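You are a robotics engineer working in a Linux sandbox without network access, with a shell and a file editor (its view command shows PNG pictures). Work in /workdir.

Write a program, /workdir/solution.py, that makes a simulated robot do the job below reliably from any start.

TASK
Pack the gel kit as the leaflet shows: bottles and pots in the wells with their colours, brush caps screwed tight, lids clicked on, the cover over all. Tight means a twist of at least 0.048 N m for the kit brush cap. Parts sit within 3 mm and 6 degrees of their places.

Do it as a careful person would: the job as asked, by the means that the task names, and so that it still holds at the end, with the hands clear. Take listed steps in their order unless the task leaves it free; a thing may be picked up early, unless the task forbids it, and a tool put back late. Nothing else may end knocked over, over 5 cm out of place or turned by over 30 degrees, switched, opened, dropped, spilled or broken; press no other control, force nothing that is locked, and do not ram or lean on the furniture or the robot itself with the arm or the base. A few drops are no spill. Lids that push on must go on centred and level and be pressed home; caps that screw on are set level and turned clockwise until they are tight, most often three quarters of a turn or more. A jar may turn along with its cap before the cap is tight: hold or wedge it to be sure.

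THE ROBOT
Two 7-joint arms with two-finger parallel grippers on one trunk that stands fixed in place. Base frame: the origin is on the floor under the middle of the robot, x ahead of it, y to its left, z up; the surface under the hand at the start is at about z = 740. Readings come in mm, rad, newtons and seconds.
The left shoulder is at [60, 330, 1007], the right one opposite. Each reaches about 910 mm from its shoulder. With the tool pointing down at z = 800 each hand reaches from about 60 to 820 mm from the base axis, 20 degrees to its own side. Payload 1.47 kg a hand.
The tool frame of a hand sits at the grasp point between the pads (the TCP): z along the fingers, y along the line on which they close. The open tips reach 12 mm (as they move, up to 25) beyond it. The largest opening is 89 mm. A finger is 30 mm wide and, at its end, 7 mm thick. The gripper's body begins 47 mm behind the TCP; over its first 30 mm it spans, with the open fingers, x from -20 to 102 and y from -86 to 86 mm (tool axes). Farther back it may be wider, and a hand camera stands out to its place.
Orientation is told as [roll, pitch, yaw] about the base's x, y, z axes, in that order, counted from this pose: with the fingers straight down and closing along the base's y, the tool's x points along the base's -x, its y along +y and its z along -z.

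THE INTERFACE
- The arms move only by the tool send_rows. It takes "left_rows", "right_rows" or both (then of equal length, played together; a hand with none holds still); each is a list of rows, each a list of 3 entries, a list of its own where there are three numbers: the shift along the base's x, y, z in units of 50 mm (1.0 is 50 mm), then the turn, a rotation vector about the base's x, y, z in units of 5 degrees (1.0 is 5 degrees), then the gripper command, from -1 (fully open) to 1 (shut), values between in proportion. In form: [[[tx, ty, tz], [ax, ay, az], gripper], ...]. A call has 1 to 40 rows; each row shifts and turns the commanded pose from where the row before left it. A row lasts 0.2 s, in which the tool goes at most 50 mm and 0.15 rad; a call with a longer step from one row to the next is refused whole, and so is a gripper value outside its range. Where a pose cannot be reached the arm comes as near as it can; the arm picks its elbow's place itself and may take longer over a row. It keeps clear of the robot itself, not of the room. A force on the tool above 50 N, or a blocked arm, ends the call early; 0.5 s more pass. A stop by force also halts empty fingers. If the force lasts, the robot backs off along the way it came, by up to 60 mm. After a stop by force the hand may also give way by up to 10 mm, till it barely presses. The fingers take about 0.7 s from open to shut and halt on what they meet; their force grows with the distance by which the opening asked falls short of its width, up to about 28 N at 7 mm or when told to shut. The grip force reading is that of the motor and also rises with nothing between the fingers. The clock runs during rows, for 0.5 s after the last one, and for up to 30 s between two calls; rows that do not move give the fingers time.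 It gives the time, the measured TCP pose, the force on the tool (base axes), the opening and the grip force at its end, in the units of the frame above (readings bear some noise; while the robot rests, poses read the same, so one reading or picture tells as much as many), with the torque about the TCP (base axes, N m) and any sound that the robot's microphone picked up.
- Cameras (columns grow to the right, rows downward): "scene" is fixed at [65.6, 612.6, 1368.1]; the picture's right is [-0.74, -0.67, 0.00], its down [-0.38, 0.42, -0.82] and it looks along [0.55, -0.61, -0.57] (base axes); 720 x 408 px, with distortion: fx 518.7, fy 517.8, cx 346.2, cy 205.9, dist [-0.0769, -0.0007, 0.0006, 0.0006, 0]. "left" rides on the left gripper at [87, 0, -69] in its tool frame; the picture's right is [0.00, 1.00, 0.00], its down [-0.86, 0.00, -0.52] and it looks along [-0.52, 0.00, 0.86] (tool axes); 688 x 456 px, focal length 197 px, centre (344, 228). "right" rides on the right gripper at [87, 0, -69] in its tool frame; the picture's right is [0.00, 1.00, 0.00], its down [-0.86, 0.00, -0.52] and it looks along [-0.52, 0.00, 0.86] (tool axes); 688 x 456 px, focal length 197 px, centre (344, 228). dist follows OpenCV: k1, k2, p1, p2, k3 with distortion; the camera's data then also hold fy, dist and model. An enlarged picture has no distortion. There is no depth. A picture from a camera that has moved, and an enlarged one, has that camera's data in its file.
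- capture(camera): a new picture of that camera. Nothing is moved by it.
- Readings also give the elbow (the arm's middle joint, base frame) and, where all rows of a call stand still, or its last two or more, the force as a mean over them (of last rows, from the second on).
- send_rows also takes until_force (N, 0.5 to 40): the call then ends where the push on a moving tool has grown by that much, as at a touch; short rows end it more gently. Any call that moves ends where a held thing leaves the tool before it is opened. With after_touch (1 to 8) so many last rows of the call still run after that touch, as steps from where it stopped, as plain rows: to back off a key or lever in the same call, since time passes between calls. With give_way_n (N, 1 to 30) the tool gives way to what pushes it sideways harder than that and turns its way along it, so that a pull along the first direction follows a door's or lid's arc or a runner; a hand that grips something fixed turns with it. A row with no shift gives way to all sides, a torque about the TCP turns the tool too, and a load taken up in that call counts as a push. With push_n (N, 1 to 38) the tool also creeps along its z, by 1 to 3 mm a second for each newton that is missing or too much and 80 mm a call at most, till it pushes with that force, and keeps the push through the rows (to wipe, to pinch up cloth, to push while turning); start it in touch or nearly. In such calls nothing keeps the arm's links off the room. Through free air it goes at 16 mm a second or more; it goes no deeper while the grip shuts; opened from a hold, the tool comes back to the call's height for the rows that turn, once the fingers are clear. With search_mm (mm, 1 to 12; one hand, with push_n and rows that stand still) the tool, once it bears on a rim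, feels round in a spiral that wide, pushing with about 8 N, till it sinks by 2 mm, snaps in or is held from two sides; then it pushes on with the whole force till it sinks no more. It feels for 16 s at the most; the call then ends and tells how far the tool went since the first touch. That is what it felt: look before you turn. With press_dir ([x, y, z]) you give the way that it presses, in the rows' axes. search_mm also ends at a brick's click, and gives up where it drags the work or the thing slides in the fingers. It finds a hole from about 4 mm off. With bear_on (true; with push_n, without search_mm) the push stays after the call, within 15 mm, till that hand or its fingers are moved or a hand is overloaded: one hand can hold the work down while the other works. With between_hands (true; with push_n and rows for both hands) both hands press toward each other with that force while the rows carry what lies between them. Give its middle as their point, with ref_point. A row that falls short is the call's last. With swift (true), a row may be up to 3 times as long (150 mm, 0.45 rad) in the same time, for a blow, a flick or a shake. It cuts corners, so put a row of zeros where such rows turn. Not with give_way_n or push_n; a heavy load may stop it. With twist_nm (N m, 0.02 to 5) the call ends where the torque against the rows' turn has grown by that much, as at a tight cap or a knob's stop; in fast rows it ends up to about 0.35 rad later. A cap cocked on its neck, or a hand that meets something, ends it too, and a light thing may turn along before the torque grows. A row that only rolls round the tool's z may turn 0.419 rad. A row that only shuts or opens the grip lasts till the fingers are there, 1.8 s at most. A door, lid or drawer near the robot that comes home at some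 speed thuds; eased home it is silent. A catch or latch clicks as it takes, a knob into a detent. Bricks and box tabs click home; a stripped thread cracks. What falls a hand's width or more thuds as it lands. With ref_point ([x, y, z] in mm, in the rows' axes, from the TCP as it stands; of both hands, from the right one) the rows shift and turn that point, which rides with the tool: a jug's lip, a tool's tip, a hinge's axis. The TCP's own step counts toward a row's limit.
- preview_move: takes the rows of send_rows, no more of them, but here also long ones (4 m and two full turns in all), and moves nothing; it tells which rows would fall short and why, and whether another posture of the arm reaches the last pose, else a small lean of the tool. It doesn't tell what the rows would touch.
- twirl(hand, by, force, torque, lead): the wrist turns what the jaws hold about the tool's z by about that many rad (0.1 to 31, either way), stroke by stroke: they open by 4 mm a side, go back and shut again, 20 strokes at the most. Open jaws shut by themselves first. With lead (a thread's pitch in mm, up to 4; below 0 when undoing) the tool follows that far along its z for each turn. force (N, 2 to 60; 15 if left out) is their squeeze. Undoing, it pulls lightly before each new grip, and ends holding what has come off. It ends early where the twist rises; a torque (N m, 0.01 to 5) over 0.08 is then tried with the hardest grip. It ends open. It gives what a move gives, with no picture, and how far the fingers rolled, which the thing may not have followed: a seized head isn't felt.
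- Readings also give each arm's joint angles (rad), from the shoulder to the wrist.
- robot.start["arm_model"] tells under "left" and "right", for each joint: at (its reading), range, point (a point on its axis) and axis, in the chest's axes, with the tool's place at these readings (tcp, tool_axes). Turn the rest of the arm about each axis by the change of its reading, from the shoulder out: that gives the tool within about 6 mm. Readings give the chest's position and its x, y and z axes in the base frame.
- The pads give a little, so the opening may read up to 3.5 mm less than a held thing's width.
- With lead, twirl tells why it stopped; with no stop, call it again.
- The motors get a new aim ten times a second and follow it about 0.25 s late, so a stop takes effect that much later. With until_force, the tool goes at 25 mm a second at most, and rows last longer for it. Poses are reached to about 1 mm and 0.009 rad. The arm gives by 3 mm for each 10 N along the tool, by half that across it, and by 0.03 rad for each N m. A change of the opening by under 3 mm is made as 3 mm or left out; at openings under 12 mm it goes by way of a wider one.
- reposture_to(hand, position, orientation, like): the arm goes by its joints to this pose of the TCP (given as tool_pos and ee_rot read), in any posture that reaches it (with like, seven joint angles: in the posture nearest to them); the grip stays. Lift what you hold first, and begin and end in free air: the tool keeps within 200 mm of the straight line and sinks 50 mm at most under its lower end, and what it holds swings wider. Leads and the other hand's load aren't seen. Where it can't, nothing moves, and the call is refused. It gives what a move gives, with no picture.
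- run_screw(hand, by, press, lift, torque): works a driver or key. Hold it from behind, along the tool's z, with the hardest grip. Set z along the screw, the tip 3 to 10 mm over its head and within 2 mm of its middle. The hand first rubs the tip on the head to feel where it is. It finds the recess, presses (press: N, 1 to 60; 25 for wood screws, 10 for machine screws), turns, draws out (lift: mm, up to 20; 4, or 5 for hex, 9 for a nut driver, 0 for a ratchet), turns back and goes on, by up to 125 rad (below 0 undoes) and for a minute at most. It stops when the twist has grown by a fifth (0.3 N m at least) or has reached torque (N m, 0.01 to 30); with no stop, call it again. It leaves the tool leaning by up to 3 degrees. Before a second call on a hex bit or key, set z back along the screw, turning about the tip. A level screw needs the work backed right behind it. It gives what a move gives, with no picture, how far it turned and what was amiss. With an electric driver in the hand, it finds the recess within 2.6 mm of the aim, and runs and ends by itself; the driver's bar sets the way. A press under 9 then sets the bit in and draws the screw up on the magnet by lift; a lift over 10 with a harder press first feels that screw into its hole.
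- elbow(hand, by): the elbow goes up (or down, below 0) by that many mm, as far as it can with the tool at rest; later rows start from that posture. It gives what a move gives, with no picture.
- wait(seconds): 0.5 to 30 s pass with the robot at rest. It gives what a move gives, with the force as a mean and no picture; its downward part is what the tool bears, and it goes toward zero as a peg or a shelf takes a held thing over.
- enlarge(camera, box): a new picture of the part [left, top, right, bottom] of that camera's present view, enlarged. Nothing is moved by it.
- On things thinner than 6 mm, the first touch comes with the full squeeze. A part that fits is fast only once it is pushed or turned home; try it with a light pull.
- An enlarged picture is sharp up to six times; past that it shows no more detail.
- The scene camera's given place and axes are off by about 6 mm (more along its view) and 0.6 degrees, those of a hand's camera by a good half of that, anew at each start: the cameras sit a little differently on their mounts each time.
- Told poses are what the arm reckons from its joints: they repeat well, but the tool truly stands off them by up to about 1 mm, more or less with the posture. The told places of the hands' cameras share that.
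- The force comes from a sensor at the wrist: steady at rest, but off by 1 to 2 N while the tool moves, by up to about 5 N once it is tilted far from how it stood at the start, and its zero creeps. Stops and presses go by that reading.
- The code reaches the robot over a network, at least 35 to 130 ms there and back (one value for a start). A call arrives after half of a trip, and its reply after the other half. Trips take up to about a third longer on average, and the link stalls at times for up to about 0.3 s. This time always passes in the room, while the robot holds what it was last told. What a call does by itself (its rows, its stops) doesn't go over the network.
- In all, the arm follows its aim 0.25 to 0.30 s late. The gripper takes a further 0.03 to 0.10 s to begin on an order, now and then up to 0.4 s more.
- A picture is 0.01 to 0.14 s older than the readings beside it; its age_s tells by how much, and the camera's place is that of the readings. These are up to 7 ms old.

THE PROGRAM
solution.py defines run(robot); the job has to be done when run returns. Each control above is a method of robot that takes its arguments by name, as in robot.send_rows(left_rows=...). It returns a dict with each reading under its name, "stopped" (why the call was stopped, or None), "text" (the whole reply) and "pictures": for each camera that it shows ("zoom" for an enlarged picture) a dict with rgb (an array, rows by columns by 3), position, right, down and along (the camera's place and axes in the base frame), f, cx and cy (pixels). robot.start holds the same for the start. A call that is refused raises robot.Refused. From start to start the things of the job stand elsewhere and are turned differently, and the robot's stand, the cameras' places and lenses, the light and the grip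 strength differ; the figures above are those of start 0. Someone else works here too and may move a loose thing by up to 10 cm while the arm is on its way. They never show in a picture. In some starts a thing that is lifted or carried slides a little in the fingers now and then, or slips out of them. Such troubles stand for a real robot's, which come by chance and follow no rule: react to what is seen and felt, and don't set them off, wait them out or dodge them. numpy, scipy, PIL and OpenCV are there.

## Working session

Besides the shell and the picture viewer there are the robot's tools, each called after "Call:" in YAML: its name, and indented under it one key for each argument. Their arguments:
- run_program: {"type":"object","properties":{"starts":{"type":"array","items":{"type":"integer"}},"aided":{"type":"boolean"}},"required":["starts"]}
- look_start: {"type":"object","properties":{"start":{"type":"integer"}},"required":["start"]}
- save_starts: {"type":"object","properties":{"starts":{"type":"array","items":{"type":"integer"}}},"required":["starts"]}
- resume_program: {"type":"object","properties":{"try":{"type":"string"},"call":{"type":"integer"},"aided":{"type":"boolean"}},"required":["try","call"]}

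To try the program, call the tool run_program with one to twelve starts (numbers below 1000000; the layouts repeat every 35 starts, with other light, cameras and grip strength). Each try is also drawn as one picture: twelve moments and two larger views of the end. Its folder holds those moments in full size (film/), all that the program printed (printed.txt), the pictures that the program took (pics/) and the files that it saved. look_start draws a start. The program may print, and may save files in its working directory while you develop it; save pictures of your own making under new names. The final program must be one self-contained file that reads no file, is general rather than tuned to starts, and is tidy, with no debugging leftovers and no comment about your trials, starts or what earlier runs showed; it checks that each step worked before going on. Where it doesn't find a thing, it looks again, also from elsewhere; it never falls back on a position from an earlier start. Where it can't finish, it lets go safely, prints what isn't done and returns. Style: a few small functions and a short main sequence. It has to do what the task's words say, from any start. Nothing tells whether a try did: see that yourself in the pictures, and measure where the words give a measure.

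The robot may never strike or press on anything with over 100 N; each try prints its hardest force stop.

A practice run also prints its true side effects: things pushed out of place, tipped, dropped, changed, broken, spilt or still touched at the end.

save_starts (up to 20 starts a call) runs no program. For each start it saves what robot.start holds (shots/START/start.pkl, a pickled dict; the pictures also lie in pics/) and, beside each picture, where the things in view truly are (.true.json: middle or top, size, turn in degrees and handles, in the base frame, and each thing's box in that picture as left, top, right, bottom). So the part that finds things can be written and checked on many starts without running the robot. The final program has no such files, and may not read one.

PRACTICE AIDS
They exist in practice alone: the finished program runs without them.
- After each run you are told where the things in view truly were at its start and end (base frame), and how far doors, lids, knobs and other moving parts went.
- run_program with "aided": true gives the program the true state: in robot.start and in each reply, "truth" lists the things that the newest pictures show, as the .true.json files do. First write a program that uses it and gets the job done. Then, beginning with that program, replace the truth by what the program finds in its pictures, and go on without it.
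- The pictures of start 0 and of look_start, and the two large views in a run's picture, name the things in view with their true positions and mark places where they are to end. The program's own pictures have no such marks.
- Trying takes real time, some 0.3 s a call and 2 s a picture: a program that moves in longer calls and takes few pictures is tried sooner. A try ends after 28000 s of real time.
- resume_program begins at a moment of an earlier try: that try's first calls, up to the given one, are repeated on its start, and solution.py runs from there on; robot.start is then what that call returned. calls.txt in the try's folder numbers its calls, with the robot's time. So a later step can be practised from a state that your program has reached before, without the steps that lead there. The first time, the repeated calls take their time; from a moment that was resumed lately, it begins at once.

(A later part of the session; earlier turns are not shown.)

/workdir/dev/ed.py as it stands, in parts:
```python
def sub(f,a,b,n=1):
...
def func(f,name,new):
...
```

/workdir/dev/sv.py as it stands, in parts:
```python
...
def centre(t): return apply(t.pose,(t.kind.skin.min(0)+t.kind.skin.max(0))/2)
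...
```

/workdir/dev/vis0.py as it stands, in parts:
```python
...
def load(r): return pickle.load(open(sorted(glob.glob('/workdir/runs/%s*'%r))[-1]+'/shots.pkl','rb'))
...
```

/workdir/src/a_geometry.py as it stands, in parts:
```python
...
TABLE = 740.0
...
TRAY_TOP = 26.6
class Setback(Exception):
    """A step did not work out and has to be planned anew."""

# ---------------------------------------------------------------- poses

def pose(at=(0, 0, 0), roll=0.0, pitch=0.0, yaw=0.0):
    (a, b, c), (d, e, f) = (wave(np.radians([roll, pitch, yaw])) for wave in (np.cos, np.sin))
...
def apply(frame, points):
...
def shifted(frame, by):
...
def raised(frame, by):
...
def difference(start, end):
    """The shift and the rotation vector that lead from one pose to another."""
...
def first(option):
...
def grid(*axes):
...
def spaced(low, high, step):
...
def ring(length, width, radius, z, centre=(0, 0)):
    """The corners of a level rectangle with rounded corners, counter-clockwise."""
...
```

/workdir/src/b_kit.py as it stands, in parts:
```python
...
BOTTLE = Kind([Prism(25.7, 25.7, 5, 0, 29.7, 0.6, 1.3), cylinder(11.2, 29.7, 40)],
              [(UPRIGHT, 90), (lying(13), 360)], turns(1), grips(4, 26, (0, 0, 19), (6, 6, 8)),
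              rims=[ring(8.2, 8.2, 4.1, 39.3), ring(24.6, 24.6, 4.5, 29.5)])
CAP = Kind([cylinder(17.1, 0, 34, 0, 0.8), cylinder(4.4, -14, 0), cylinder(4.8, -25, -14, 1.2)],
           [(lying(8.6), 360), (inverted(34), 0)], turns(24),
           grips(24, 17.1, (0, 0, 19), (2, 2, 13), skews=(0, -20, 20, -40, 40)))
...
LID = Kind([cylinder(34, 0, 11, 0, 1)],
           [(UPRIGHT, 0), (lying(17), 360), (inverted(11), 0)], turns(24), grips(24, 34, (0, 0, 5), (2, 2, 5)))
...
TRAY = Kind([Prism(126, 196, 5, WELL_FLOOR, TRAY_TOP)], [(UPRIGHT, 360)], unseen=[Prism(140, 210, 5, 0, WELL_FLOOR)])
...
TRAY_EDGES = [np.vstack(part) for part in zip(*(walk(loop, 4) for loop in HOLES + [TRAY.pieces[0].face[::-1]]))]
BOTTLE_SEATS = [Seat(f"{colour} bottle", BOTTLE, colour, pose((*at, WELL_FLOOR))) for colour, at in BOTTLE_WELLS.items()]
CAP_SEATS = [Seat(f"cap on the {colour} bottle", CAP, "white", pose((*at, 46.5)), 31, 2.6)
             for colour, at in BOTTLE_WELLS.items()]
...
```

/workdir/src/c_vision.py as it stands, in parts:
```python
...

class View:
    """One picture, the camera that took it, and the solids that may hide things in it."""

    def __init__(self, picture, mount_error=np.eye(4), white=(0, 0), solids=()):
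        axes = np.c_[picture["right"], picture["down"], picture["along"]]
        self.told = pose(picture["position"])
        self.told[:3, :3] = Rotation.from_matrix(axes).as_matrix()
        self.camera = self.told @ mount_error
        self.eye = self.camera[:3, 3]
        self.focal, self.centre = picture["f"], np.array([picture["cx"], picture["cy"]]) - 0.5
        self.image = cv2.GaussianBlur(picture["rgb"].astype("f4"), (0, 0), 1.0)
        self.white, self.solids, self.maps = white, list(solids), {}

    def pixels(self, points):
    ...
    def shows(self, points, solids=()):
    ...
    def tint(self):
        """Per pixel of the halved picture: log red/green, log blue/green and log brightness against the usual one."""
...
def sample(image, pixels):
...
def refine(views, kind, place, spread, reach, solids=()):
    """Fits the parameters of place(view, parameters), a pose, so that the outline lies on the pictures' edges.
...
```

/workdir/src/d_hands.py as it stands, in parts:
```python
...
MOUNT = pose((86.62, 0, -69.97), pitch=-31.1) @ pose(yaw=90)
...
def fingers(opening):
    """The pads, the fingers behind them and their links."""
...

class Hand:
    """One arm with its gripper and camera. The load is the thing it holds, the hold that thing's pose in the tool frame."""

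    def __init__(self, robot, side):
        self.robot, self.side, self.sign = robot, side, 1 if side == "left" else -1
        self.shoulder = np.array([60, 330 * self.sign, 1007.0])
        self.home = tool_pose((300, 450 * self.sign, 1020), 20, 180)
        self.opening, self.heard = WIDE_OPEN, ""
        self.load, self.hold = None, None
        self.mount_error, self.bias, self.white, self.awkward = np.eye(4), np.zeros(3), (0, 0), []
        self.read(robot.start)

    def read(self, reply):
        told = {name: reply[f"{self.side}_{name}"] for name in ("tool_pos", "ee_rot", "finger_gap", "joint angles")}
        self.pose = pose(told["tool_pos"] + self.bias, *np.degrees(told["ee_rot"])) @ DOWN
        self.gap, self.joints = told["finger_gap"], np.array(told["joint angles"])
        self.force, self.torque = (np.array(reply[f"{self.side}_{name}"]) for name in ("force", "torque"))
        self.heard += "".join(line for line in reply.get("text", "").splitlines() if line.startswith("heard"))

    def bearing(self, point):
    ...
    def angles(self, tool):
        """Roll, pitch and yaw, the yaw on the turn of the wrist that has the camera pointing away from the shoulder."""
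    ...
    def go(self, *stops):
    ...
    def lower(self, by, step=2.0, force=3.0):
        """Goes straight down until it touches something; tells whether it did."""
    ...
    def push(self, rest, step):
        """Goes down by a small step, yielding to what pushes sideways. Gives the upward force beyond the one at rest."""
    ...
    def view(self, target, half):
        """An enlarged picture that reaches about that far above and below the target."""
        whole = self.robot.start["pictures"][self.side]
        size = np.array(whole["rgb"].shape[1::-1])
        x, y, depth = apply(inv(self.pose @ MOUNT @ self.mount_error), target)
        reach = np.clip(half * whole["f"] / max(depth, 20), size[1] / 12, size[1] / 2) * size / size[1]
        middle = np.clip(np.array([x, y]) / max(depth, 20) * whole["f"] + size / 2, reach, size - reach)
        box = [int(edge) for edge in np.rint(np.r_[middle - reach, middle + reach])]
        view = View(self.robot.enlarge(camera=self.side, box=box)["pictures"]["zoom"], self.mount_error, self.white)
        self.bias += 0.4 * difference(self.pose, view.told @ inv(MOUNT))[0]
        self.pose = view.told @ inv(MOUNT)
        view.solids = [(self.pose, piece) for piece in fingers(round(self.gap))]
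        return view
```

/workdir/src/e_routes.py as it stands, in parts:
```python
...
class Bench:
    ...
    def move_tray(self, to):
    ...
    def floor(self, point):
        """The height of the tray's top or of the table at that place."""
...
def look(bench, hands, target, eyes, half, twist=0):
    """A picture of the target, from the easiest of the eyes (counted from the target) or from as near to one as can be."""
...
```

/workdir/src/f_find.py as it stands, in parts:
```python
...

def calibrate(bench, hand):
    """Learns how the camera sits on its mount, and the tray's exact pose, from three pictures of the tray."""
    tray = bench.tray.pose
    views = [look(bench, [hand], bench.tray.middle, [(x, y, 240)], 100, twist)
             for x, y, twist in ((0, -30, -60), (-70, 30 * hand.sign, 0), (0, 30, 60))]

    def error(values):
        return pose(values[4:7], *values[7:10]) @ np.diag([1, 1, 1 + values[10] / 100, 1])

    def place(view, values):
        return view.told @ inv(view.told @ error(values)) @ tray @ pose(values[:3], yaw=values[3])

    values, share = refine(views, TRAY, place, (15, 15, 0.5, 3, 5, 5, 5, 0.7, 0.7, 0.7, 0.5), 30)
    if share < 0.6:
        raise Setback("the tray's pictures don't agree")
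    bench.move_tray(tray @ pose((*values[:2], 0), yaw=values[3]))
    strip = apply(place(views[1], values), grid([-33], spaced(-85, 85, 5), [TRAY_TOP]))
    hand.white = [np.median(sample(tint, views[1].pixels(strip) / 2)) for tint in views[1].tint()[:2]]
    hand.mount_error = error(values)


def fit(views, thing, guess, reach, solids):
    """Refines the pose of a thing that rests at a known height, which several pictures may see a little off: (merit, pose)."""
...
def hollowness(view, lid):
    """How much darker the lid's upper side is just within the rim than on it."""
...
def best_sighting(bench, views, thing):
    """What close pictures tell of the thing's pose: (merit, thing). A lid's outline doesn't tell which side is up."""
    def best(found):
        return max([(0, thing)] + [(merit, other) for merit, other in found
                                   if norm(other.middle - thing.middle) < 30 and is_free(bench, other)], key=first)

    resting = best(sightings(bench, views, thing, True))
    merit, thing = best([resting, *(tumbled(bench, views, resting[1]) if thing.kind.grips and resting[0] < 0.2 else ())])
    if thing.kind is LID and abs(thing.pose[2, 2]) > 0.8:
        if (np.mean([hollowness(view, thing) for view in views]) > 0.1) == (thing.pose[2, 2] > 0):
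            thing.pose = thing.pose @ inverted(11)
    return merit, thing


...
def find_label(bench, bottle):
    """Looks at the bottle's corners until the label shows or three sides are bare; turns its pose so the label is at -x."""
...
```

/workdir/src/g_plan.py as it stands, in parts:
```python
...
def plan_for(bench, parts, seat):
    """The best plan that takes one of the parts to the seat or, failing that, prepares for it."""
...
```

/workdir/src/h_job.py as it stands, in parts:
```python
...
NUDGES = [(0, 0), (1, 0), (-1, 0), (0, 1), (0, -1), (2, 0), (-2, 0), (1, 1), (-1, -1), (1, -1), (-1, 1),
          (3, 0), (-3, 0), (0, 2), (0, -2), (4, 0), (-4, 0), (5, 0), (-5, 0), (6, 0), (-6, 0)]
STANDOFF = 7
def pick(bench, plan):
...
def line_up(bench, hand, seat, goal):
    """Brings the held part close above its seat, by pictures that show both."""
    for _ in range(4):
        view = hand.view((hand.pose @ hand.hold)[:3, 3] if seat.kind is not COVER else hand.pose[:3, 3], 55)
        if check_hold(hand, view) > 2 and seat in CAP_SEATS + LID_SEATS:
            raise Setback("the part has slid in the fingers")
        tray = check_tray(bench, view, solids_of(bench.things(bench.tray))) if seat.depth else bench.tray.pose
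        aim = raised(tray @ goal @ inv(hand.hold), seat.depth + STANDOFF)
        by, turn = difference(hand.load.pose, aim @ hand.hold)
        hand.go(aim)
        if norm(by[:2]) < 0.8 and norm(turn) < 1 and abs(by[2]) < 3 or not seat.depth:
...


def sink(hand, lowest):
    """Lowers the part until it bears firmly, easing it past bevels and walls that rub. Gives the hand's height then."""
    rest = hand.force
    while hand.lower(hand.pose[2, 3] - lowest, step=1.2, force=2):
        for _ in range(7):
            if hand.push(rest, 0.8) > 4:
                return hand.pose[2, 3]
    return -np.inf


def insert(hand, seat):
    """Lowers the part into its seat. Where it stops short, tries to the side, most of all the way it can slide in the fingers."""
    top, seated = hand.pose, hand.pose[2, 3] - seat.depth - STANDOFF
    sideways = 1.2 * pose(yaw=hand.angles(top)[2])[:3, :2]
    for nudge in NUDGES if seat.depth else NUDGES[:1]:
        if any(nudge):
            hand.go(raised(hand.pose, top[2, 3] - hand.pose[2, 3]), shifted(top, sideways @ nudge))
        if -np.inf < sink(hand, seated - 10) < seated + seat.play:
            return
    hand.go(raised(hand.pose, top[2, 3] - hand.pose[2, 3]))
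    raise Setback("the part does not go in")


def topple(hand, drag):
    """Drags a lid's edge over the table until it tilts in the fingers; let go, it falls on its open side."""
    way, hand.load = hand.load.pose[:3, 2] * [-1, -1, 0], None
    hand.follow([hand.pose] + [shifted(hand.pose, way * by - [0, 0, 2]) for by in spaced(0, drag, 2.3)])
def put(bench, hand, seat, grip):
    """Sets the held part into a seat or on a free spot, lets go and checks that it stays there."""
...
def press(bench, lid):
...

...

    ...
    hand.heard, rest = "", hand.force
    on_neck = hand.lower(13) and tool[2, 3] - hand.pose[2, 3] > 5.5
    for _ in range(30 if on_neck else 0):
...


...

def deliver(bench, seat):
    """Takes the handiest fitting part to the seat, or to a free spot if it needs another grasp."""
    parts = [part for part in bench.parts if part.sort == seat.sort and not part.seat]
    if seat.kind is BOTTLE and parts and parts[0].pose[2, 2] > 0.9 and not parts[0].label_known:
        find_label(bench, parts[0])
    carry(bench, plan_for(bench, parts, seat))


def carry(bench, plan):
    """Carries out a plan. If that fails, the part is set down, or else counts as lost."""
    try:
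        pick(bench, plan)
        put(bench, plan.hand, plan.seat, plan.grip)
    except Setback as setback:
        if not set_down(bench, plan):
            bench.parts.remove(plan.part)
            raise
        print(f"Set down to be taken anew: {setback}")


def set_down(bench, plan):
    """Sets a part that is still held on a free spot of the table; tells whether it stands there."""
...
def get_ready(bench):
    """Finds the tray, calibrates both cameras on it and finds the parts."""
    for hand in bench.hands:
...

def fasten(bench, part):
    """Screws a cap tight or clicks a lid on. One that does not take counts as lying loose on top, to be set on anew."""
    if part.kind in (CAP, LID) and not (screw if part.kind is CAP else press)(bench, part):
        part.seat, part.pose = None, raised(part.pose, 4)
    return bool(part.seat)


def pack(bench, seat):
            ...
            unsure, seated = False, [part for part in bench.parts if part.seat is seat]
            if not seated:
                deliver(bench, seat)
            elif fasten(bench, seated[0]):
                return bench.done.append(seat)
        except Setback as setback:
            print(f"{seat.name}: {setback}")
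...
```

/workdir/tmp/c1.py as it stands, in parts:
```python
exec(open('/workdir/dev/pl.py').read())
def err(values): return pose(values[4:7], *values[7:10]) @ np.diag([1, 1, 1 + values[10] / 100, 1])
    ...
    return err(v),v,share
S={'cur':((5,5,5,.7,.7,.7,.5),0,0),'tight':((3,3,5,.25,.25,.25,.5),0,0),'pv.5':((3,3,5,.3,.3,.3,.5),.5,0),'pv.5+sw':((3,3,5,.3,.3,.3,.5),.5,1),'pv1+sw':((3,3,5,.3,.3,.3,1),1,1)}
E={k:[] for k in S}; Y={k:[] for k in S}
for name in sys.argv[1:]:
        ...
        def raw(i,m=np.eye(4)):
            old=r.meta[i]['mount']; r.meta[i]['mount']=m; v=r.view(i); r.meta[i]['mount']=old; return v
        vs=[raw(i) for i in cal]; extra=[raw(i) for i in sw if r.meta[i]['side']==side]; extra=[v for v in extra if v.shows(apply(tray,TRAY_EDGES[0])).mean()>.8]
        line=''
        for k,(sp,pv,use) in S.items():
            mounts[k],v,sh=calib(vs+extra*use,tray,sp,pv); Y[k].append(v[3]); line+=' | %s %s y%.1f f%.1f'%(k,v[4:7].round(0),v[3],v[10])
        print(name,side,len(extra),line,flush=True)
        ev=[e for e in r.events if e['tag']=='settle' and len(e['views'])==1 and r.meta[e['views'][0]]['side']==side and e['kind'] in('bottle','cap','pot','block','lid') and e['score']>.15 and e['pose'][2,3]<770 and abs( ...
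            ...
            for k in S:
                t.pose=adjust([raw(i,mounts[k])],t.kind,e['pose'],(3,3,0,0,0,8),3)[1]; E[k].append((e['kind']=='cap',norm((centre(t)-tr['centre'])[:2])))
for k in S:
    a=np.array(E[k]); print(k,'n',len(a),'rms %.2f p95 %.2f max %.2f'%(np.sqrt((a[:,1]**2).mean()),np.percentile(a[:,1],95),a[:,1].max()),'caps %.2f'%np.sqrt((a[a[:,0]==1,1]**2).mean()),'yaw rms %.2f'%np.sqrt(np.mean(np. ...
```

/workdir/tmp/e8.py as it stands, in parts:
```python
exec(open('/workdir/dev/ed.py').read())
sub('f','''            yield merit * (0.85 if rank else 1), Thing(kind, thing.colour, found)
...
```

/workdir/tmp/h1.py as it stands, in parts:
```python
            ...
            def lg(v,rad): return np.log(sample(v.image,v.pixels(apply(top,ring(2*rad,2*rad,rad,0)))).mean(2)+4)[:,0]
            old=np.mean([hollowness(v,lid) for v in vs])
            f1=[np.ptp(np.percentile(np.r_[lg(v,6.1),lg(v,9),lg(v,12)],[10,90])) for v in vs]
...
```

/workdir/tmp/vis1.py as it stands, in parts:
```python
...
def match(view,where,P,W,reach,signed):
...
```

```bash
cd /workdir; cat > tmp/b2.py <<'E'
import glob,pickle,sys
exec(open('src/a_geometry.py').read())
DOWN=pose(pitch=180); MOUNT = pose((86.62, 0, -69.97), pitch=-31.1) @ pose(yaw=90)
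for f in sorted(glob.glob('shots/*/start.pkl'),key=lambda s:int(s.split('/')[1])):
    s=pickle.load(open(f,'rb')); out=f.split('/')[1]
    for side in('left','right'):
        p=s['pictures'][side]; T=pose(s[side+'_tool_pos'],*np.degrees(s[side+'_ee_rot']))@DOWN
        C=pose(p['position']); C[:3,:3]=np.c_[p['right'],p['down'],p['along']]
        E=inv(T@MOUNT)@C
        out+=' | %s z %5.2f rot %s f %.0f'%(np.array2string(E[:3,3].round(1),formatter={'float':lambda x:'%5.1f'%x}),(T@MOUNT)[2,3]-C[2,3],np.array2string(difference(np.eye(4),E)[1].round(1),formatter={'float':lambda x:'%4.1f'%x}),p['f'])
    print(out)
E
python tmp/b2.py
```

```text
0 | [ -0.6   0.2   0.1] z -0.03 rot [ 0.0 -0.0  0.0] f 197 | [  1.0   0.3   0.0] z -0.13 rot [-0.0 -0.0  0.1] f 197
1 | [  0.6   0.4  -0.3] z -0.43 rot [-0.0  0.0  0.1] f 197 | [ -0.3  -0.5  -0.7] z -0.33 rot [ 0.0  0.1  0.0] f 197
2 | [  0.1  -0.5  -0.6] z -0.23 rot [-0.0 -0.1 -0.1] f 197 | [ -0.9   0.6   0.0] z -0.30 rot [-0.0  0.0  0.0] f 197
3 | [ -0.6   0.0  -0.0] z -0.03 rot [ 0.0  0.1 -0.1] f 197 | [  0.8   0.7   0.1] z -0.23 rot [-0.0  0.0  0.0] f 197
4 | [ -0.9   0.2   0.4] z  0.27 rot [-0.0 -0.0  0.1] f 197 | [  0.8   0.1  -0.1] z -0.19 rot [ 0.0 -0.1  0.0] f 197
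5 | [  0.3  -0.6  -0.5] z -0.13 rot [-0.0 -0.0  0.0] f 197 | [ -0.7   0.1   0.1] z -0.00 rot [-0.0 -0.0  0.1] f 197
6 | [ -0.3  -0.4  -0.1] z  0.07 rot [-0.0 -0.1  0.0] f 197 | [  0.3   0.7   0.4] z -0.00 rot [ 0.0 -0.1 -0.0] f 197
7 | [ -0.5   0.2  -0.0] z -0.13 rot [-0.0  0.0  0.1] f 197 | [  0.7   0.3   0.3] z  0.10 rot [ 0.0  0.1  0.1] f 197
8 | [  0.9  -0.3  -0.2] z -0.03 rot [ 0.0 -0.0 -0.1] f 197 | [ -0.6  -0.6  -0.4] z -0.03 rot [-0.0 -0.0 -0.1] f 197
9 | [ -0.4   0.5   0.2] z -0.03 rot [-0.1 -0.1 -0.1] f 197 | [  0.9   0.1  -0.3] z -0.30 rot [-0.0  0.0 -0.1] f 197
10 | [  0.4   0.5   0.3] z -0.03 rot [-0.1 -0.0  0.0] f 197 | [  0.0  -0.9  -0.1] z  0.37 rot [-0.1 -0.0 -0.1] f 197
11 | [ -0.6  -0.4  -0.1] z  0.07 rot [ 0.1  0.0 -0.0] f 197 | [  0.0   0.8   0.1] z -0.33 rot [ 0.1  0.0 -0.1] f 197
12 | [ -0.2  -0.7  -0.4] z -0.03 rot [ 0.0  0.1  0.0] f 197 | [ -0.4   0.6   0.4] z  0.01 rot [-0.1 -0.0 -0.0] f 197
13 | [  0.0   0.4   0.2] z -0.03 rot [ 0.0 -0.1  0.1] f 197 | [  0.7  -0.3  -0.1] z  0.07 rot [ 0.0 -0.1  0.0] f 197
14 | [ -0.1   0.6   0.1] z -0.23 rot [-0.0 -0.1 -0.1] f 197 | [  0.5  -0.4  -0.0] z  0.21 rot [-0.0 -0.0  0.1] f 197
15 | [  0.0  -0.7  -0.2] z  0.21 rot [-0.1 -0.0  0.1] f 197 | [ -0.4   0.2   0.2] z  0.07 rot [-0.1 -0.0  0.1] f 197
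16 | [ -0.6   0.3   0.0] z -0.10 rot [-0.0 -0.0  0.0] f 197 | [  0.8   0.2   0.2] z  0.07 rot [-0.1 -0.1  0.1] f 197
17 | [  0.2   0.7   0.4] z -0.03 rot [-0.1 -0.2  0.1] f 197 | [  0.0  -0.5  -0.8] z -0.43 rot [-0.1 -0.1  0.1] f 197
18 | [ -0.2  -0.6  -0.5] z -0.13 rot [-0.1  0.0  0.0] f 197 | [ -0.4   0.9   0.3] z -0.23 rot [-0.1  0.0  0.0] f 197
19 | [  0.4  -0.3  -0.3] z -0.10 rot [-0.0  0.0 -0.0] f 197 | [ -0.6  -0.3  -0.1] z  0.10 rot [-0.1 -0.0 -0.0] f 197
20 | [ -0.3   0.3   0.0] z -0.10 rot [ 0.0  0.0 -0.0] f 197 | [  0.7   0.1   0.1] z -0.00 rot [ 0.0  0.1 -0.1] f 197
21 | [  0.5  -0.4   0.4] z  0.57 rot [-0.1  0.0  0.1] f 197 | [ -0.7  -0.6  -0.0] z  0.27 rot [-0.1  0.0  0.1] f 197
22 | [  0.3   0.7   0.3] z -0.10 rot [ 0.1  0.0  0.0] f 197 | [  0.2  -0.9  -0.4] z  0.07 rot [ 0.0 -0.0  0.0] f 197
23 | [ -0.1  -0.6   2.7] z  2.60 rot [-0.1  0.0  0.0] f 197 | [ -0.3   0.6   0.3] z -0.03 rot [-0.1  0.0 -0.1] f 197
24 | [  0.6   0.5   0.2] z -0.03 rot [-0.0  0.0  0.1] f 197 | [  0.4  -1.1  -0.6] z  0.04 rot [-0.1  0.0  0.1] f 197
25 | [ -0.4   0.3   0.3] z  0.07 rot [ 0.0  0.0 -0.0] f 197 | [  0.7   0.0  -0.0] z -0.03 rot [-0.0  0.0 -0.0] f 197
26 | [  0.6  -0.0  -0.4] z -0.36 rot [ 0.0  0.0  0.0] f 197 | [ -0.6  -0.6  -0.4] z -0.03 rot [ 0.0  0.0  0.0] f 197
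27 | [  0.3   0.3   0.4] z  0.17 rot [-0.0 -0.0  0.0] f 197 | [  0.3  -0.7  -0.5] z -0.03 rot [-0.1 -0.0  0.0] f 197
28 | [ -0.1   0.2   0.2] z  0.07 rot [-0.1 -0.1 -0.0] f 197 | [  0.8  -0.0   0.1] z  0.07 rot [-0.1 -0.0 -0.0] f 197
29 | [  0.1  -0.6  -0.5] z -0.13 rot [-0.2  0.0 -0.1] f 197 | [ -1.2   0.3  -0.1] z -0.23 rot [-0.2  0.0 -0.0] f 197
30 | [ -0.3  -0.5  -0.6] z -0.23 rot [-0.0 -0.1  0.0] f 197 | [ -0.5   0.9   1.6] z  0.87 rot [ 0.0 -0.0  0.0] f 197
31 | [ -0.7  -0.1   0.2] z  0.17 rot [-0.0 -0.1  0.0] f 197 | [  0.7   0.4  -0.0] z -0.23 rot [-0.1  0.0 -0.0] f 197
32 | [ -0.1  -0.5  -0.7] z -0.33 rot [ 0.1 -0.0  0.0] f 197 | [ -0.4   0.6  -0.2] z -0.50 rot [ 0.1  0.0  0.1] f 197
33 | [  0.3  -0.7  -0.3] z  0.07 rot [-0.1 -0.1  0.0] f 197 | [ -0.9   0.2   0.4] z  0.27 rot [-0.1 -0.1  0.0] f 197
34 | [ -0.8  -0.3  -0.1] z  0.10 rot [ 0.0  0.0  0.0] f 197 | [  0.4   0.5   0.2] z -0.03 rot [ 0.0  0.0 -0.0] f 197
```

```bash
cd /workdir; cat dev/pl.py | head -60; sed -i 's#dev/pl.py#dev/sv.py#' tmp/c1.py; (time python tmp/c1.py 029_start18 029_start19 029_start20 029_start21 029_start22 024_start12 024_start8 024_start9 023_start4 023_start5 023_start6 023_start7 027_start14 027_start15 028_start16) 2>&1 | cut -c1-230
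```

```text
# offline planner on the first survey of logged runs: pl.py RUN... (V=1 verbose, ONLY=name part)
exec(open('/workdir/dev/tr.py').read())
class R:
    def __init__(s): s.start=pickle.load(open('/workdir/shots/0/start.pkl','rb'))
def build(name,k=0):
    r=Run(name); e=[e for e in r.events if e['tag']=='identify'][k]; b=Bench(R())
    th=[Thing(NK[k_],c,T,next((s for s in SEATS if s.name==sn),None),k_=='bottle' and T[2,2]>.9) for k_,c,T,sn in e['things']]
    b.tray.pose,b.leaflet.pose=th[0].pose,th[1].pose; b.parts=th[2:]; b.area=np.sort([p.middle[:2] for p in b.parts],0)[[1,-2]].T; return b
def simulate(b,seats,verbose=False):
    notes=[]
    for seat in seats:
        for leg in range(5):
            t=time.time(); parts=[p for p in b.parts if (p.kind,p.colour,p.seat)==(seat.kind,seat.colour,None)]
            try:
                p=plan_for(b,parts,seat)
                h=p.hand; g=p.part.pose@p.grasp; h.pose=h.home; h.gap=p.opening; h.load=None
                n1=len(route(b,h,raised(g,hover(p.part.kind)))); h.pose=raised(g,hover(p.part.kind)); h.load=p.part; h.hold=p.hold; h.gap=p.grip.width
                goal=b.tray.pose@best_twin(b,h,p.seat,p.grip); pl=goal@inv(p.hold); n2=len(route(b,h,raised(pl,p.seat.depth+18))); h.load=None
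            except Setback as e:
                for h in b.hands: h.load=None
                notes.append('FAIL %s: %s %s'%(seat.name,e,[x.pose[:2,3].round() for x in parts])); break
            tw=lambda T: (h.angles(T)[1],h.angles(T)[2]-h.bearing(T[:3,3])-180)
            line='%s %.0f %s p%.0f tw%.0f -> p%.0f tw%.0f o%.0f %s %.0fs'%(seat.name,p.cost,h.side[0],*tw(g),*tw(pl),p.opening,'' if p.seat.depth else ('' if p.grip in p.part.kind.grips else 'MAKESHIFT w%.0f a%.0f s%.0f '%(p.grip.width,p.grip.aside,p.grip.spare))+'SPOT t%.0f'%np.degrees(np.arccos(goal[2,2].clip(-1,1))),time.time()-t)
            if verbose or not p.seat.depth or p.cost>13: notes.append(line+(' hold %s'%p.hold[:3,3].round() if verbose else ''))
            p.part.pose=goal; p.part.label_known=goal[2,2]>.9
            if p.part not in parts: notes.append('neighbour')
            if p.seat.depth:
                p.part.seat=seat
                if seat.kind is CAP:
                    try: hh,arc=best_arc(b,p.part,29); (len(arc)<17 or hh.angles(arc[0])[1]>1) and notes.append('arc %d p%.0f'%(5*len(arc)-5,hh.angles(arc[0])[1]))
                    except Setback as e: notes.append('FAIL screw '+seat.name)
                break
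        else: notes.append('FAIL too many '+seat.name)
    return notes
if sys.argv[0].endswith('pl.py'):
    for name in sys.argv[1:]:
        b=build(name); print(name,b.tray.pose[:2,3].round(),*simulate(b,[s for s in SEATS if os.environ.get('ONLY','') in s.name],'V' in os.environ),sep='\n    ',flush=True)
029_start18 left 1  | cur [-2.  2.  5.] y0.0 f0.1 | tight [-2.  2.  5.] y0.0 f0.1 | pv.5 [-2.  2.  6.] y0.0 f0.1 | pv.5+sw [-2.  2.  6.] y0.0 f0.1 | pv1+sw [-2.  2.  5.] y0.0 f0.2
029_start18 right 1  | cur [-0. -0.  0.] y-0.6 f0.1 | tight [-0. -0. -0.] y-0.2 f0.1 | pv.5 [-0. -0.  1.] y0.0 f-0.1 | pv.5+sw [-1. -0.  1.] y-0.0 f0.0 | pv1+sw [-0. -0.  1.] y0.0 f-0.1
029_start19 left 1  | cur [ 0. -0. -5.] y-0.2 f0.0 | tight [ 0.  0. -5.] y-0.1 f0.0 | pv.5 [-0.  0. -4.] y0.0 f-0.1 | pv.5+sw [-0.  0. -4.] y0.0 f-0.0 | pv1+sw [-0.  0. -4.] y0.0 f-0.1
029_start19 right 1  | cur [-1. -1. -0.] y-0.5 f-0.1 | tight [-1. -1. -0.] y-0.1 f-0.1 | pv.5 [-1. -1. -1.] y-0.0 f-0.0 | pv.5+sw [-1. -1. -1.] y0.1 f0.1 | pv1+sw [-1. -1. -1.] y0.0 f0.1
029_start20 left 1  | cur [-2. -3.  2.] y0.1 f-0.1 | tight [-2. -3.  2.] y0.1 f-0.2 | pv.5 [-2. -3.  2.] y0.2 f-0.1 | pv.5+sw [-2. -3.  2.] y0.1 f0.0 | pv1+sw [-2. -2.  2.] y0.2 f0.1
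029_start20 right 2  | cur [-2.  2.  2.] y0.3 f-0.4 | tight [-2.  2.  2.] y0.2 f-0.4 | pv.5 [-2.  2.  0.] y0.1 f-0.1 | pv.5+sw [-1.  2.  0.] y-0.0 f-0.0 | pv1+sw [-1.  2.  0.] y0.1 f-0.1
029_start21 left 1  | cur [-0.  3.  6.] y-0.4 f0.1 | tight [-0.  3.  6.] y-0.2 f0.1 | pv.5 [-1.  3.  5.] y-0.1 f0.1 | pv.5+sw [-0.  3.  5.] y-0.0 f0.1 | pv1+sw [-1.  3.  5.] y-0.1 f0.2
029_start21 right 1  | cur [ 1.  2. -1.] y-0.2 f-0.2 | tight [ 2.  2. -1.] y-0.1 f-0.2 | pv.5 [ 1.  2. -1.] y-0.1 f-0.1 | pv.5+sw [ 1.  2. -2.] y-0.0 f0.1 | pv1+sw [ 1.  2. -2.] y-0.0 f-0.0
029_start22 left 1  | cur [ 4.  0. -0.] y0.9 f-0.0 | tight [4. 0. 0.] y0.2 f-0.1 | pv.5 [ 5.  0. -1.] y-0.2 f-0.0 | pv.5+sw [ 5.  0. -1.] y-0.1 f0.1 | pv1+sw [ 4.  0. -1.] y-0.2 f0.0
029_start22 right 1  | cur [-2.  1. -4.] y-1.0 f-0.4 | tight [-3.  1. -4.] y-0.0 f-0.4 | pv.5 [-3.  1. -4.] y-0.0 f-0.2 | pv.5+sw [-3.  0. -5.] y0.1 f0.0 | pv1+sw [-3.  1. -4.] y0.1 f-0.1
024_start12 left 1  | cur [-5.  1.  1.] y0.2 f-0.3 | tight [-5.  1.  1.] y0.3 f-0.4 | pv.5 [-5.  1. -0.] y0.3 f-0.1 | pv.5+sw [-5.  1. -1.] y0.2 f-0.1 | pv1+sw [-4.  1. -0.] y0.3 f-0.2
024_start12 right 1  | cur [-2.  3.  1.] y-0.6 f0.0 | tight [-2.  3.  1.] y-0.2 f-0.0 | pv.5 [-3.  3.  1.] y-0.1 f-0.1 | pv.5+sw [-3.  2.  1.] y0.0 f0.2 | pv1+sw [-3.  2.  1.] y-0.0 f0.1
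024_start8 left 1  | cur [ 1. -2.  9.] y0.7 f-0.1 | tight [ 1. -2.  9.] y0.3 f-0.1 | pv.5 [ 2. -2.  8.] y0.1 f0.0 | pv.5+sw [ 2. -2.  8.] y0.1 f0.2 | pv1+sw [ 2. -2.  8.] y0.1 f0.3
024_start8 right 1  | cur [-1. -2. -1.] y-0.1 f-0.2 | tight [-1. -2. -2.] y-0.0 f-0.2 | pv.5 [-0. -2. -1.] y-0.0 f-0.1 | pv.5+sw [-0. -2. -1.] y0.0 f-0.1 | pv1+sw [-0. -2. -1.] y-0.0 f-0.1
024_start9 left 1  | cur [ 1.  2. -6.] y0.1 f-0.0 | tight [ 2.  3. -5.] y-0.1 f-0.1 | pv.5 [ 2.  2. -5.] y-0.2 f-0.1 | pv.5+sw [ 3.  2. -5.] y-0.1 f0.0 | pv1+sw [ 2.  2. -4.] y-0.2 f-0.1
024_start9 right 1  | cur [ 2. -5.  0.] y0.0 f-0.3 | tight [ 2. -5.  0.] y-0.2 f-0.2 | pv.5 [ 3. -5. -1.] y-0.3 f-0.1 | pv.5+sw [ 3. -6. -1.] y-0.1 f0.2 | pv1+sw [ 2. -5. -1.] y-0.2 f0.1
023_start4 left 1  | cur [-3. -4.  2.] y0.1 f0.0 | tight [-3. -4.  2.] y-0.3 f0.0 | pv.5 [-3. -4.  2.] y-0.3 f-0.0 | pv.5+sw [-2. -4.  2.] y0.0 f0.0 | pv1+sw [-2. -4.  2.] y-0.2 f0.0
023_start4 right 1  | cur [ 0. -0.  3.] y-0.5 f-0.1 | tight [ 0. -1.  3.] y0.1 f-0.2 | pv.5 [-0. -1.  2.] y0.3 f-0.0 | pv.5+sw [-0. -1.  3.] y0.2 f-0.0 | pv1+sw [-0. -1.  2.] y0.3 f0.0
023_start5 left 2  | cur [ 0. -5.  2.] y-0.8 f-0.3 | tight [ 0. -5.  2.] y-0.2 f-0.3 | pv.5 [-0. -4.  1.] y-0.0 f-0.1 | pv.5+sw [-1. -4.  0.] y-0.1 f0.1 | pv1+sw [-0. -4.  0.] y-0.1 f0.1
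023_start5 right 1  | cur [ 1.  1. -4.] y-0.2 f-0.2 | tight [ 1.  1. -4.] y0.0 f-0.2 | pv.5 [ 0.  1. -4.] y0.1 f-0.1 | pv.5+sw [ 0.  1. -4.] y-0.0 f-0.1 | pv1+sw [ 0.  1. -4.] y0.0 f-0.2
023_start6 left 1  | cur [ 2. -1.  1.] y0.2 f-0.4 | tight [ 1. -1.  1.] y0.1 f-0.4 | pv.5 [ 1. -1. -1.] y0.0 f-0.2 | pv.5+sw [ 1. -1. -2.] y-0.1 f0.1 | pv1+sw [ 1. -1. -1.] y-0.1 f0.0
023_start6 right 1  | cur [ 3.  1. -1.] y-0.1 f0.0 | tight [ 3.  1. -1.] y-0.0 f0.0 | pv.5 [ 3.  1. -0.] y-0.0 f-0.0 | pv.5+sw [ 2.  1. -0.] y-0.1 f0.0 | pv1+sw [ 2.  0. -0.] y-0.0 f-0.0
023_start7 left 2  | cur [-0. -0. -3.] y0.0 f-0.3 | tight [ 0. -0. -3.] y-0.2 f-0.3 | pv.5 [ 0. -1. -3.] y-0.3 f-0.1 | pv.5+sw [ 1. -1. -4.] y-0.1 f-0.0 | pv1+sw [ 1. -1. -3.] y-0.2 f-0.1
023_start7 right 1  | cur [ 3. -1. -3.] y-0.1 f-0.2 | tight [ 3. -1. -3.] y0.3 f-0.2 | pv.5 [ 2. -2. -3.] y0.4 f-0.1 | pv.5+sw [ 2. -1. -3.] y0.2 f-0.1 | pv1+sw [ 2. -2. -3.] y0.4 f-0.2
027_start14 left 1  | cur [-2. -2.  3.] y0.2 f-0.3 | tight [-2. -2.  3.] y0.2 f-0.3 | pv.5 [-3. -2.  2.] y0.2 f-0.1 | pv.5+sw [-3. -2.  1.] y0.2 f0.1 | pv1+sw [-2. -2.  1.] y0.2 f0.1
027_start14 right 1  | cur [-2. -1.  5.] y0.7 f-0.2 | tight [-1. -1.  5.] y0.3 f-0.2 | pv.5 [-0. -1.  3.] y0.1 f0.1 | pv.5+sw [ 0. -1.  3.] y0.2 f0.1 | pv1+sw [ 0. -0.  2.] y0.1 f0.2
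027_start15 left 1  | cur [ 0. -2.  8.] y-1.1 f0.0 | tight [-1. -1.  8.] y-0.2 f0.0 | pv.5 [-1. -1.  8.] y-0.1 f0.1 | pv.5+sw [-1. -1.  8.] y-0.3 f0.2 | pv1+sw [-1. -1.  7.] y-0.2 f0.4
027_start15 right 1  | cur [-1.  1. -2.] y0.1 f-0.1 | tight [-1.  1. -2.] y0.1 f-0.1 | pv.5 [-1.  1. -2.] y0.0 f-0.1 | pv.5+sw [-1.  1. -2.] y0.0 f-0.1 | pv1+sw [-1.  1. -2.] y0.0 f-0.1
028_start16 left 1  | cur [ 2. -3.  2.] y-0.7 f-0.1 | tight [ 2. -3.  2.] y-0.3 f-0.1 | pv.5 [ 1. -2.  2.] y-0.1 f-0.1 | pv.5+sw [ 1. -2.  2.] y-0.2 f-0.1 | pv1+sw [ 1. -2.  2.] y-0.1 f-0.1
028_start16 right 1  | cur [-0. -1. 11.] y-0.5 f-0.1 | tight [-0. -1. 11.] y-0.3 f-0.1 | pv.5 [-0. -1. 11.] y-0.2 f0.1 | pv.5+sw [-0. -1. 11.] y-0.2 f0.1 | pv1+sw [-0. -1. 10.] y-0.2 f0.3
cur n 248 rms 1.54 p95 3.15 max 4.05 caps 2.04 yaw rms 0.49
tight n 248 rms 1.48 p95 3.21 max 4.16 caps 1.95 yaw rms 0.20
pv.5 n 248 rms 1.46 p95 3.09 max 4.07 caps 1.90 yaw rms 0.18
pv.5+sw n 248 rms 1.42 p95 3.04 max 4.01 caps 1.86 yaw rms 0.12
pv1+sw n 248 rms 1.43 p95 2.94 max 4.10 caps 1.83 yaw rms 0.15

real	0m43.086s
user	0m43.928s
sys	0m0.316s
```

```bash
cd /workdir; python - <<'E'
s=open('tmp/c1.py').read()
s=s.replace("extra=[raw(i) for i in sw if r.meta[i]['side']==side]; extra=[v for v in extra if v.shows(apply(tray,TRAY_EDGES[0])).mean()>.8]","extra=[raw([i for i in ids if i<min(sw) and r.meta[i]['side']==side][-4])]")
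s=s.replace("S={'cur':((5,5,5,.7,.7,.7,.5),0,0),'tight':((3,3,5,.25,.25,.25,.5),0,0),","S={'tight+':((3,3,6,.25,.25,.25,.5),0,1),'pv.5+nof':((3,3,6,.25,.25,.25,.001),.5,1),")
s=s.replace("print(name,side,len(extra),line,flush=True)","")
s=s.replace("E[k].append((e['kind']=='cap',norm((centre(t)-tr['centre'])[:2])))","E[k].append((e['kind']=='cap',norm((centre(t)-tr['centre']-(t.pose[:3,2]*2.2 if e['kind']=='cap' else 0))[:2])))")
s=s.replace("Y[k].append(v[3]);","Y[k].append(v[3]); SH[k].append(sh);").replace("Y={k:[] for k in S}","Y={k:[] for k in S}; SH={k:[] for k in S}").replace("'yaw rms %.2f'","'minshare %.2f'%min(SH[k]),'yaw rms %.2f'")
open('tmp/c1b.py','w').write(s)
E
python tmp/c1b.py 029_start18 029_start19 029_start20 029_start21 029_start22 024_start12 024_start8 024_start9 023_start4 023_start5 023_start6 023_start7 027_start14 027_start15 028_start16
```

```text
tight+ n 248 rms 2.04 p95 4.78 max 5.73 caps 3.43 minshare 0.93 yaw rms 0.20
pv.5+nof n 248 rms 2.04 p95 4.85 max 5.74 caps 3.44 minshare 0.99 yaw rms 0.16
pv.5 n 248 rms 2.08 p95 4.96 max 6.23 caps 3.51 minshare 0.99 yaw rms 0.18
pv.5+sw n 248 rms 2.04 p95 4.84 max 5.97 caps 3.43 minshare 0.99 yaw rms 0.15
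pv1+sw n 248 rms 2.03 p95 4.79 max 5.58 caps 3.40 minshare 0.99 yaw rms 0.16
```

```bash
cd /workdir; python - <<'E'
import glob,re,numpy as np
rows=[]
for f in sorted(glob.glob('runs/0[12][0-9]*/log.txt')):
    if int(f[5:8])<16: continue
    L=open(f).read().split('\n'); last=None; out=[]
    for i,l in enumerate(L):
        m=re.match(r'confirm white cap \(([-\d. ]+)\) y([-\d.]+) t90.0 \| truth .*cap err \(([-\d. ]+)\)',l)
        if m:
            y=np.radians(float(m[2])); e=np.array(m[3].split(),float); last=e[0]*np.cos(y)+e[1]*np.sin(y); lat=-e[0]*np.sin(y)+e[1]*np.cos(y)
        if l.startswith('sink gap') and last is not None and 'cap' in cur:
            g=float(l.split()[2])
            if g<4.6: out.append('%.1f/%.1f'%(last,g)); rows.append((last,g,lat)); last=None
        if l.startswith('deliver ===='): cur=l; last=None
    print(f.split('/')[1],*out[:6])
a=np.array(rows); a=a[np.isfinite(a[:,1])]; print(a.mean(0),a.std(0),np.polyfit(a[:,0],a[:,1],1))
E
```

```text
016_start0
016_start1
016_start10
016_start11
016_start2
016_start3
016_start4
016_start5
016_start6
016_start7
016_start8
016_start9
017_start0
017_start1
018_start0
018_start1
019_start7
020_start7
021_start7
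022_start11 1.3/1.2 -2.4/0.9 -0.1/-0.0 1.8/2.2 -0.9/1.0 -1.3/0.1
022_start3 -0.1/-0.1 0.2/1.2 -0.3/0.1 -0.3/0.7
023_start4 0.0/0.0 -0.4/-0.5 0.3/-0.6 -2.0/-0.3 0.7/0.4 -0.5/0.1
023_start5 -2.0/0.3 -1.1/-0.1 -1.5/0.5
023_start6 -0.8/-0.4 0.2/1.9 -0.0/-0.2 0.5/-1.2 0.5/-0.2
023_start7
024_start12
024_start2
024_start8
024_start9
025_start13
025_start2
026_start14
026_start2
027_start14
027_start15
028_start16
028_start18
029_start18 0.7/0.1 -0.0/-1.0 -0.2/-0.7 0.1/-0.4 -1.4/-1.3
029_start19 -0.8/-1.4 0.2/0.9 -0.8/0.6 0.7/1.1 0.6/0.7 1.4/0.8
029_start20 -0.8/1.1 -1.7/0.1 2.4/2.8 -4.2/1.2 -3.0/1.5 -3.3/1.8
029_start21 -0.4/0.4 0.5/0.3 0.7/1.0 -1.0/2.3
029_start22 -3.1/-1.3 -2.1/-0.5 -2.5/-1.0 -2.5/-0.9 -2.9/-1.0 1.8/0.4
029_start23 0.3/2.1 0.1/0.0 1.9/0.3 -0.1/1.1 0.6/3.1 -1.0/-0.2
[-1.1791359   0.68133333  0.08575201] [1.77698085 1.1204396  0.75407172] [-0.16186331  0.49047449]
```

```bash
cd /workdir; cp -r src tmp/src_029; python - <<'E'
exec(open('dev/ed.py').read())
sub('b','pose((*at, 46.5)), 31, 2.6)','pose((*at, 46.5)), 31, 4.2)')
# mount
sub('d','''class Hand:
''','''def told_camera(picture):
    camera = pose(picture["position"])
    camera[:3, :3] = Rotation.from_matrix(np.c_[picture["right"], picture["down"], picture["along"]]).as_matrix()
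    return camera


class Hand:
''') if False else None
sub('c','''class View:
''','''def told_camera(picture):
    camera = pose(picture["position"])
    camera[:3, :3] = Rotation.from_matrix(np.c_[picture["right"], picture["down"], picture["along"]]).as_matrix()
    return camera


class View:
''')
sub('c','''        axes = np.c_[picture["right"], picture["down"], picture["along"]]
        self.told = pose(picture["position"])
        self.told[:3, :3] = Rotation.from_matrix(axes).as_matrix()
''','''        self.told = told_camera(picture)
''')
sub('d','''        self.read(robot.start)

''','''        self.read(robot.start)
        self.mount = self.told_mount(told_camera(robot.start["pictures"][side]))

    def told_mount(self, camera):
        """The camera's told pose in the tool frame; it may stand ahead of the usual one along its view."""
        ahead = (camera - self.pose @ MOUNT)[2, 3] / camera[2, 2]
        return MOUNT @ pose((0, 0, ahead if ahead > 0.8 else 0))

''')
sub('d','inv(self.pose @ MOUNT @ self.mount_error)','inv(self.pose @ self.mount @ self.mount_error)')
sub('d','view.told @ inv(MOUNT)','view.told @ inv(self.mount)',2)
func('f','calibrate','''
def calibrate(bench, hand):
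    """Learns how the camera sits on its mount, and the tray's exact pose, from three pictures of the tray.

    The unknowns are the tray's shift and yaw, the camera's shift and turn, and the arm's own error in each picture.
    """
    tray = bench.tray.pose
    views = [look(bench, [hand], bench.tray.middle, [(x, y, 240)], 100, twist)
             for x, y, twist in ((0, -30, -60), (-70, 30 * hand.sign, 0), (0, 30, 60))]

    def place(view, values):
        camera = shifted(view.told, values[10:].reshape(3, 3)[views.index(view)]) @ pose(values[4:7], *values[7:10])
        return view.camera @ inv(camera) @ tray @ pose(values[:3], yaw=values[3])

    values, share = refine(views, TRAY, place, (15, 15, 0.5, 3) + (3, 3, 6, 0.25, 0.25, 0.25) + (0.5,) * 9, 30)
    if share < 0.6:
        raise Setback("the tray's pictures don't agree")
    bench.move_tray(tray @ pose((*values[:2], 0), yaw=values[3]))
    strip = apply(place(views[1], values), grid([-33], spaced(-85, 85, 5), [TRAY_TOP]))
    hand.white = [np.median(sample(tint, views[1].pixels(strip) / 2)) for tint in views[1].tint()[:2]]
    hand.mount_error = pose(values[4:7], *values[7:10])
''')
func('f','hollowness','''
def unevenness(view, lid):
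    """How much the brightness varies over the lid's upper side: a closed top is even, a hollow has shadows."""
    spots = np.vstack([ring(2 * radius, 2 * radius, radius, 5.5) for radius in (6.1, 9, 12)]) + lid.middle
    return np.ptp(np.percentile(np.log(sample(view.image, view.pixels(spots)).mean(2) + 4), [10, 90]))
''')
sub('f','np.mean([hollowness(view, thing) for view in views]) > 0.1','np.mean([unevenness(view, thing) for view in views]) > 0.35')
func('h','sink','''
def sink(hand, lowest):
    """Lowers the part until it bears firmly, easing it past bevels and walls that rub. Gives the hand's height then."""
    rest = hand.force
    for _ in range(4):
        if not hand.lower(hand.pose[2, 3] - lowest, step=1.2, force=2):
            raise Setback("the part found nothing to rest on")
        if any(hand.push(rest, 0.8) > 4 for _ in range(7)):
            break
    return hand.pose[2, 3]
''')
func('h','insert','''
def insert(hand, seat):
    """Lowers the part into its seat. Where it stops short, tries to the side, most of all the way it can slide in the fingers."""
    top, seated = hand.pose, hand.pose[2, 3] - seat.depth - STANDOFF
    sideways = 1.2 * pose(yaw=hand.angles(top)[2])[:3, :2]
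    for nudge in NUDGES if seat.depth else NUDGES[:1]:
        if any(nudge):
            below = max(top[2, 3] - hand.pose[2, 3] - 7, 0) if norm(nudge) < 2.5 else 0
            hand.go(raised(hand.pose, top[2, 3] - below - hand.pose[2, 3]), shifted(raised(top, -below), sideways @ nudge))
        short = sink(hand, seated - 10) - seated
        if short < seat.play:
            return
        if short > seat.depth + 4.5:
            break
    raise Setback("the part does not go in")
''')
sub('h','hand.lower(13) and','hand.lower(14) and')
func('h','deliver','''
def deliver(bench, seat):
    """Takes a fitting part to the seat, or to a free spot if it needs another grasp. One lying on the tray comes first."""
    parts = [part for part in bench.parts if part.sort == seat.sort and not part.seat]
    parts = [part for part in parts if bench.floor(part.middle) > TABLE] or parts
    if seat.kind is BOTTLE and parts and parts[0].pose[2, 2] > 0.9 and not parts[0].label_known:
        find_label(bench, parts[0])
    carry(bench, plan_for(bench, parts, seat))
''')
func('h','carry','''
def carry(bench, plan):
    """Carries out a plan. If that fails, the part is set down, or else counts as lost."""
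    try:
        pick(bench, plan)
        put(bench, plan.hand, plan.seat, plan.grip)
    except Setback as setback:
        if not set_down(bench, plan):
            bench.parts.remove(plan.part)
        elif isinstance(setback, Slide):
            return print(f"Set down to be taken anew: {setback}")
        raise
''')
sub('a','''

# ---------------------------------------------------------------- poses''','''

class Slide(Setback):
    """A part has slid in the fingers, and nothing else is amiss."""


# ---------------------------------------------------------------- poses''')
sub('h','raise Setback("the part has slid in the fingers")','raise Slide("the part has slid in the fingers")')
func('h','fasten','''
def fasten(bench, part):
    """Screws a cap tight or clicks a lid on. One that does not take counts as lost, to be found and set on anew."""
    if part.kind in (CAP, LID) and not (screw if part.kind is CAP else press)(bench, part):
        bench.parts.remove(part)
        raise Setback("it did not take")
''')
sub('h','''            if not seated:
                deliver(bench, seat)
            elif fasten(bench, seated[0]):
                return bench.done.append(seat)
''','''            if seated:
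                fasten(bench, seated[0])
                return bench.done.append(seat)
            deliver(bench, seat)
''')
E
grep -n "hollowness\|MOUNT" src/*.py dev/*.py | cut -c1-150; cat tmp/l2.py | head -30
```

```text
src/d_hands.py:6:MOUNT = pose((86.62, 0, -69.97), pitch=-31.1) @ pose(yaw=90)
src/d_hands.py:50:        ahead = (camera - self.pose @ MOUNT)[2, 3] / camera[2, 2]
src/d_hands.py:51:        return MOUNT @ pose((0, 0, ahead if ahead > 0.8 else 0))
src/e_routes.py:107:            tool[:3, 3] = target + eye - back * pose(yaw=bearing)[:3, 0] - apply(tool, MOUNT[:3, 3])
src/e_routes.py:108:            x, y, depth = apply(inv(tool @ MOUNT), target)
src/h_job.py:37:    x, _, z = apply(hand.hold, part.kind.pieces[0].middle) - MOUNT[:3, 3]
dev/collect.py:11:MOUNT=pose([86.62,0,-69.97],pitch=-31.1)@pose(yaw=90)
dev/collect.py:41:            d=apply(inv(s.pose@MOUNT),target); u=d[:2]/d[2]*197.4+[344,228]; h=half*197.4/d[2]
dev/collect.py:47:            T[:3,3]=target-apply(T@MOUNT,dist*np.array([0,-.27,.96]))
exec(open('tmp/vis1.py').read().split("if __name__")[0])
import sys; sys.path.insert(0,'tmp')
from ortho import proj
from scipy.optimize import least_squares
for n,off,C in ((0,(0,0),[(141,96),(295,40),(346,154),(215,235)]),(3,(720,0),[(1221,44),(1308,153),(1221,234),(1158,125)]),(10,(720,408),[(1021,420),(1181,443),(1162,538),(1022,520)]),(31,(720,816),[(1140,864),(1268,920),(1198,1043),(1090,966)])):
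    c=pickle.load(open(f'shots/{n}/start.pkl','rb'))['pictures']['scene']; H,W=c['rgb'].shape[:2]
    U=(np.array(C)-off)*[W/720,H/408]
    def r(x):
        P=apply(pose([x[0],x[1],742],yaw=x[2])@pose(pitch=-x[3]),[[x[4],x[5]/2,0],[x[4],-x[5]/2,0],[0,-x[5]/2,0],[0,x[5]/2,0]])
        return (np.stack(proj(c,P)[:2],1)-U).ravel()
    s=least_squares(r,[850,0,0,70,280,400]); print(n,s.x,abs(s.fun).max())
```

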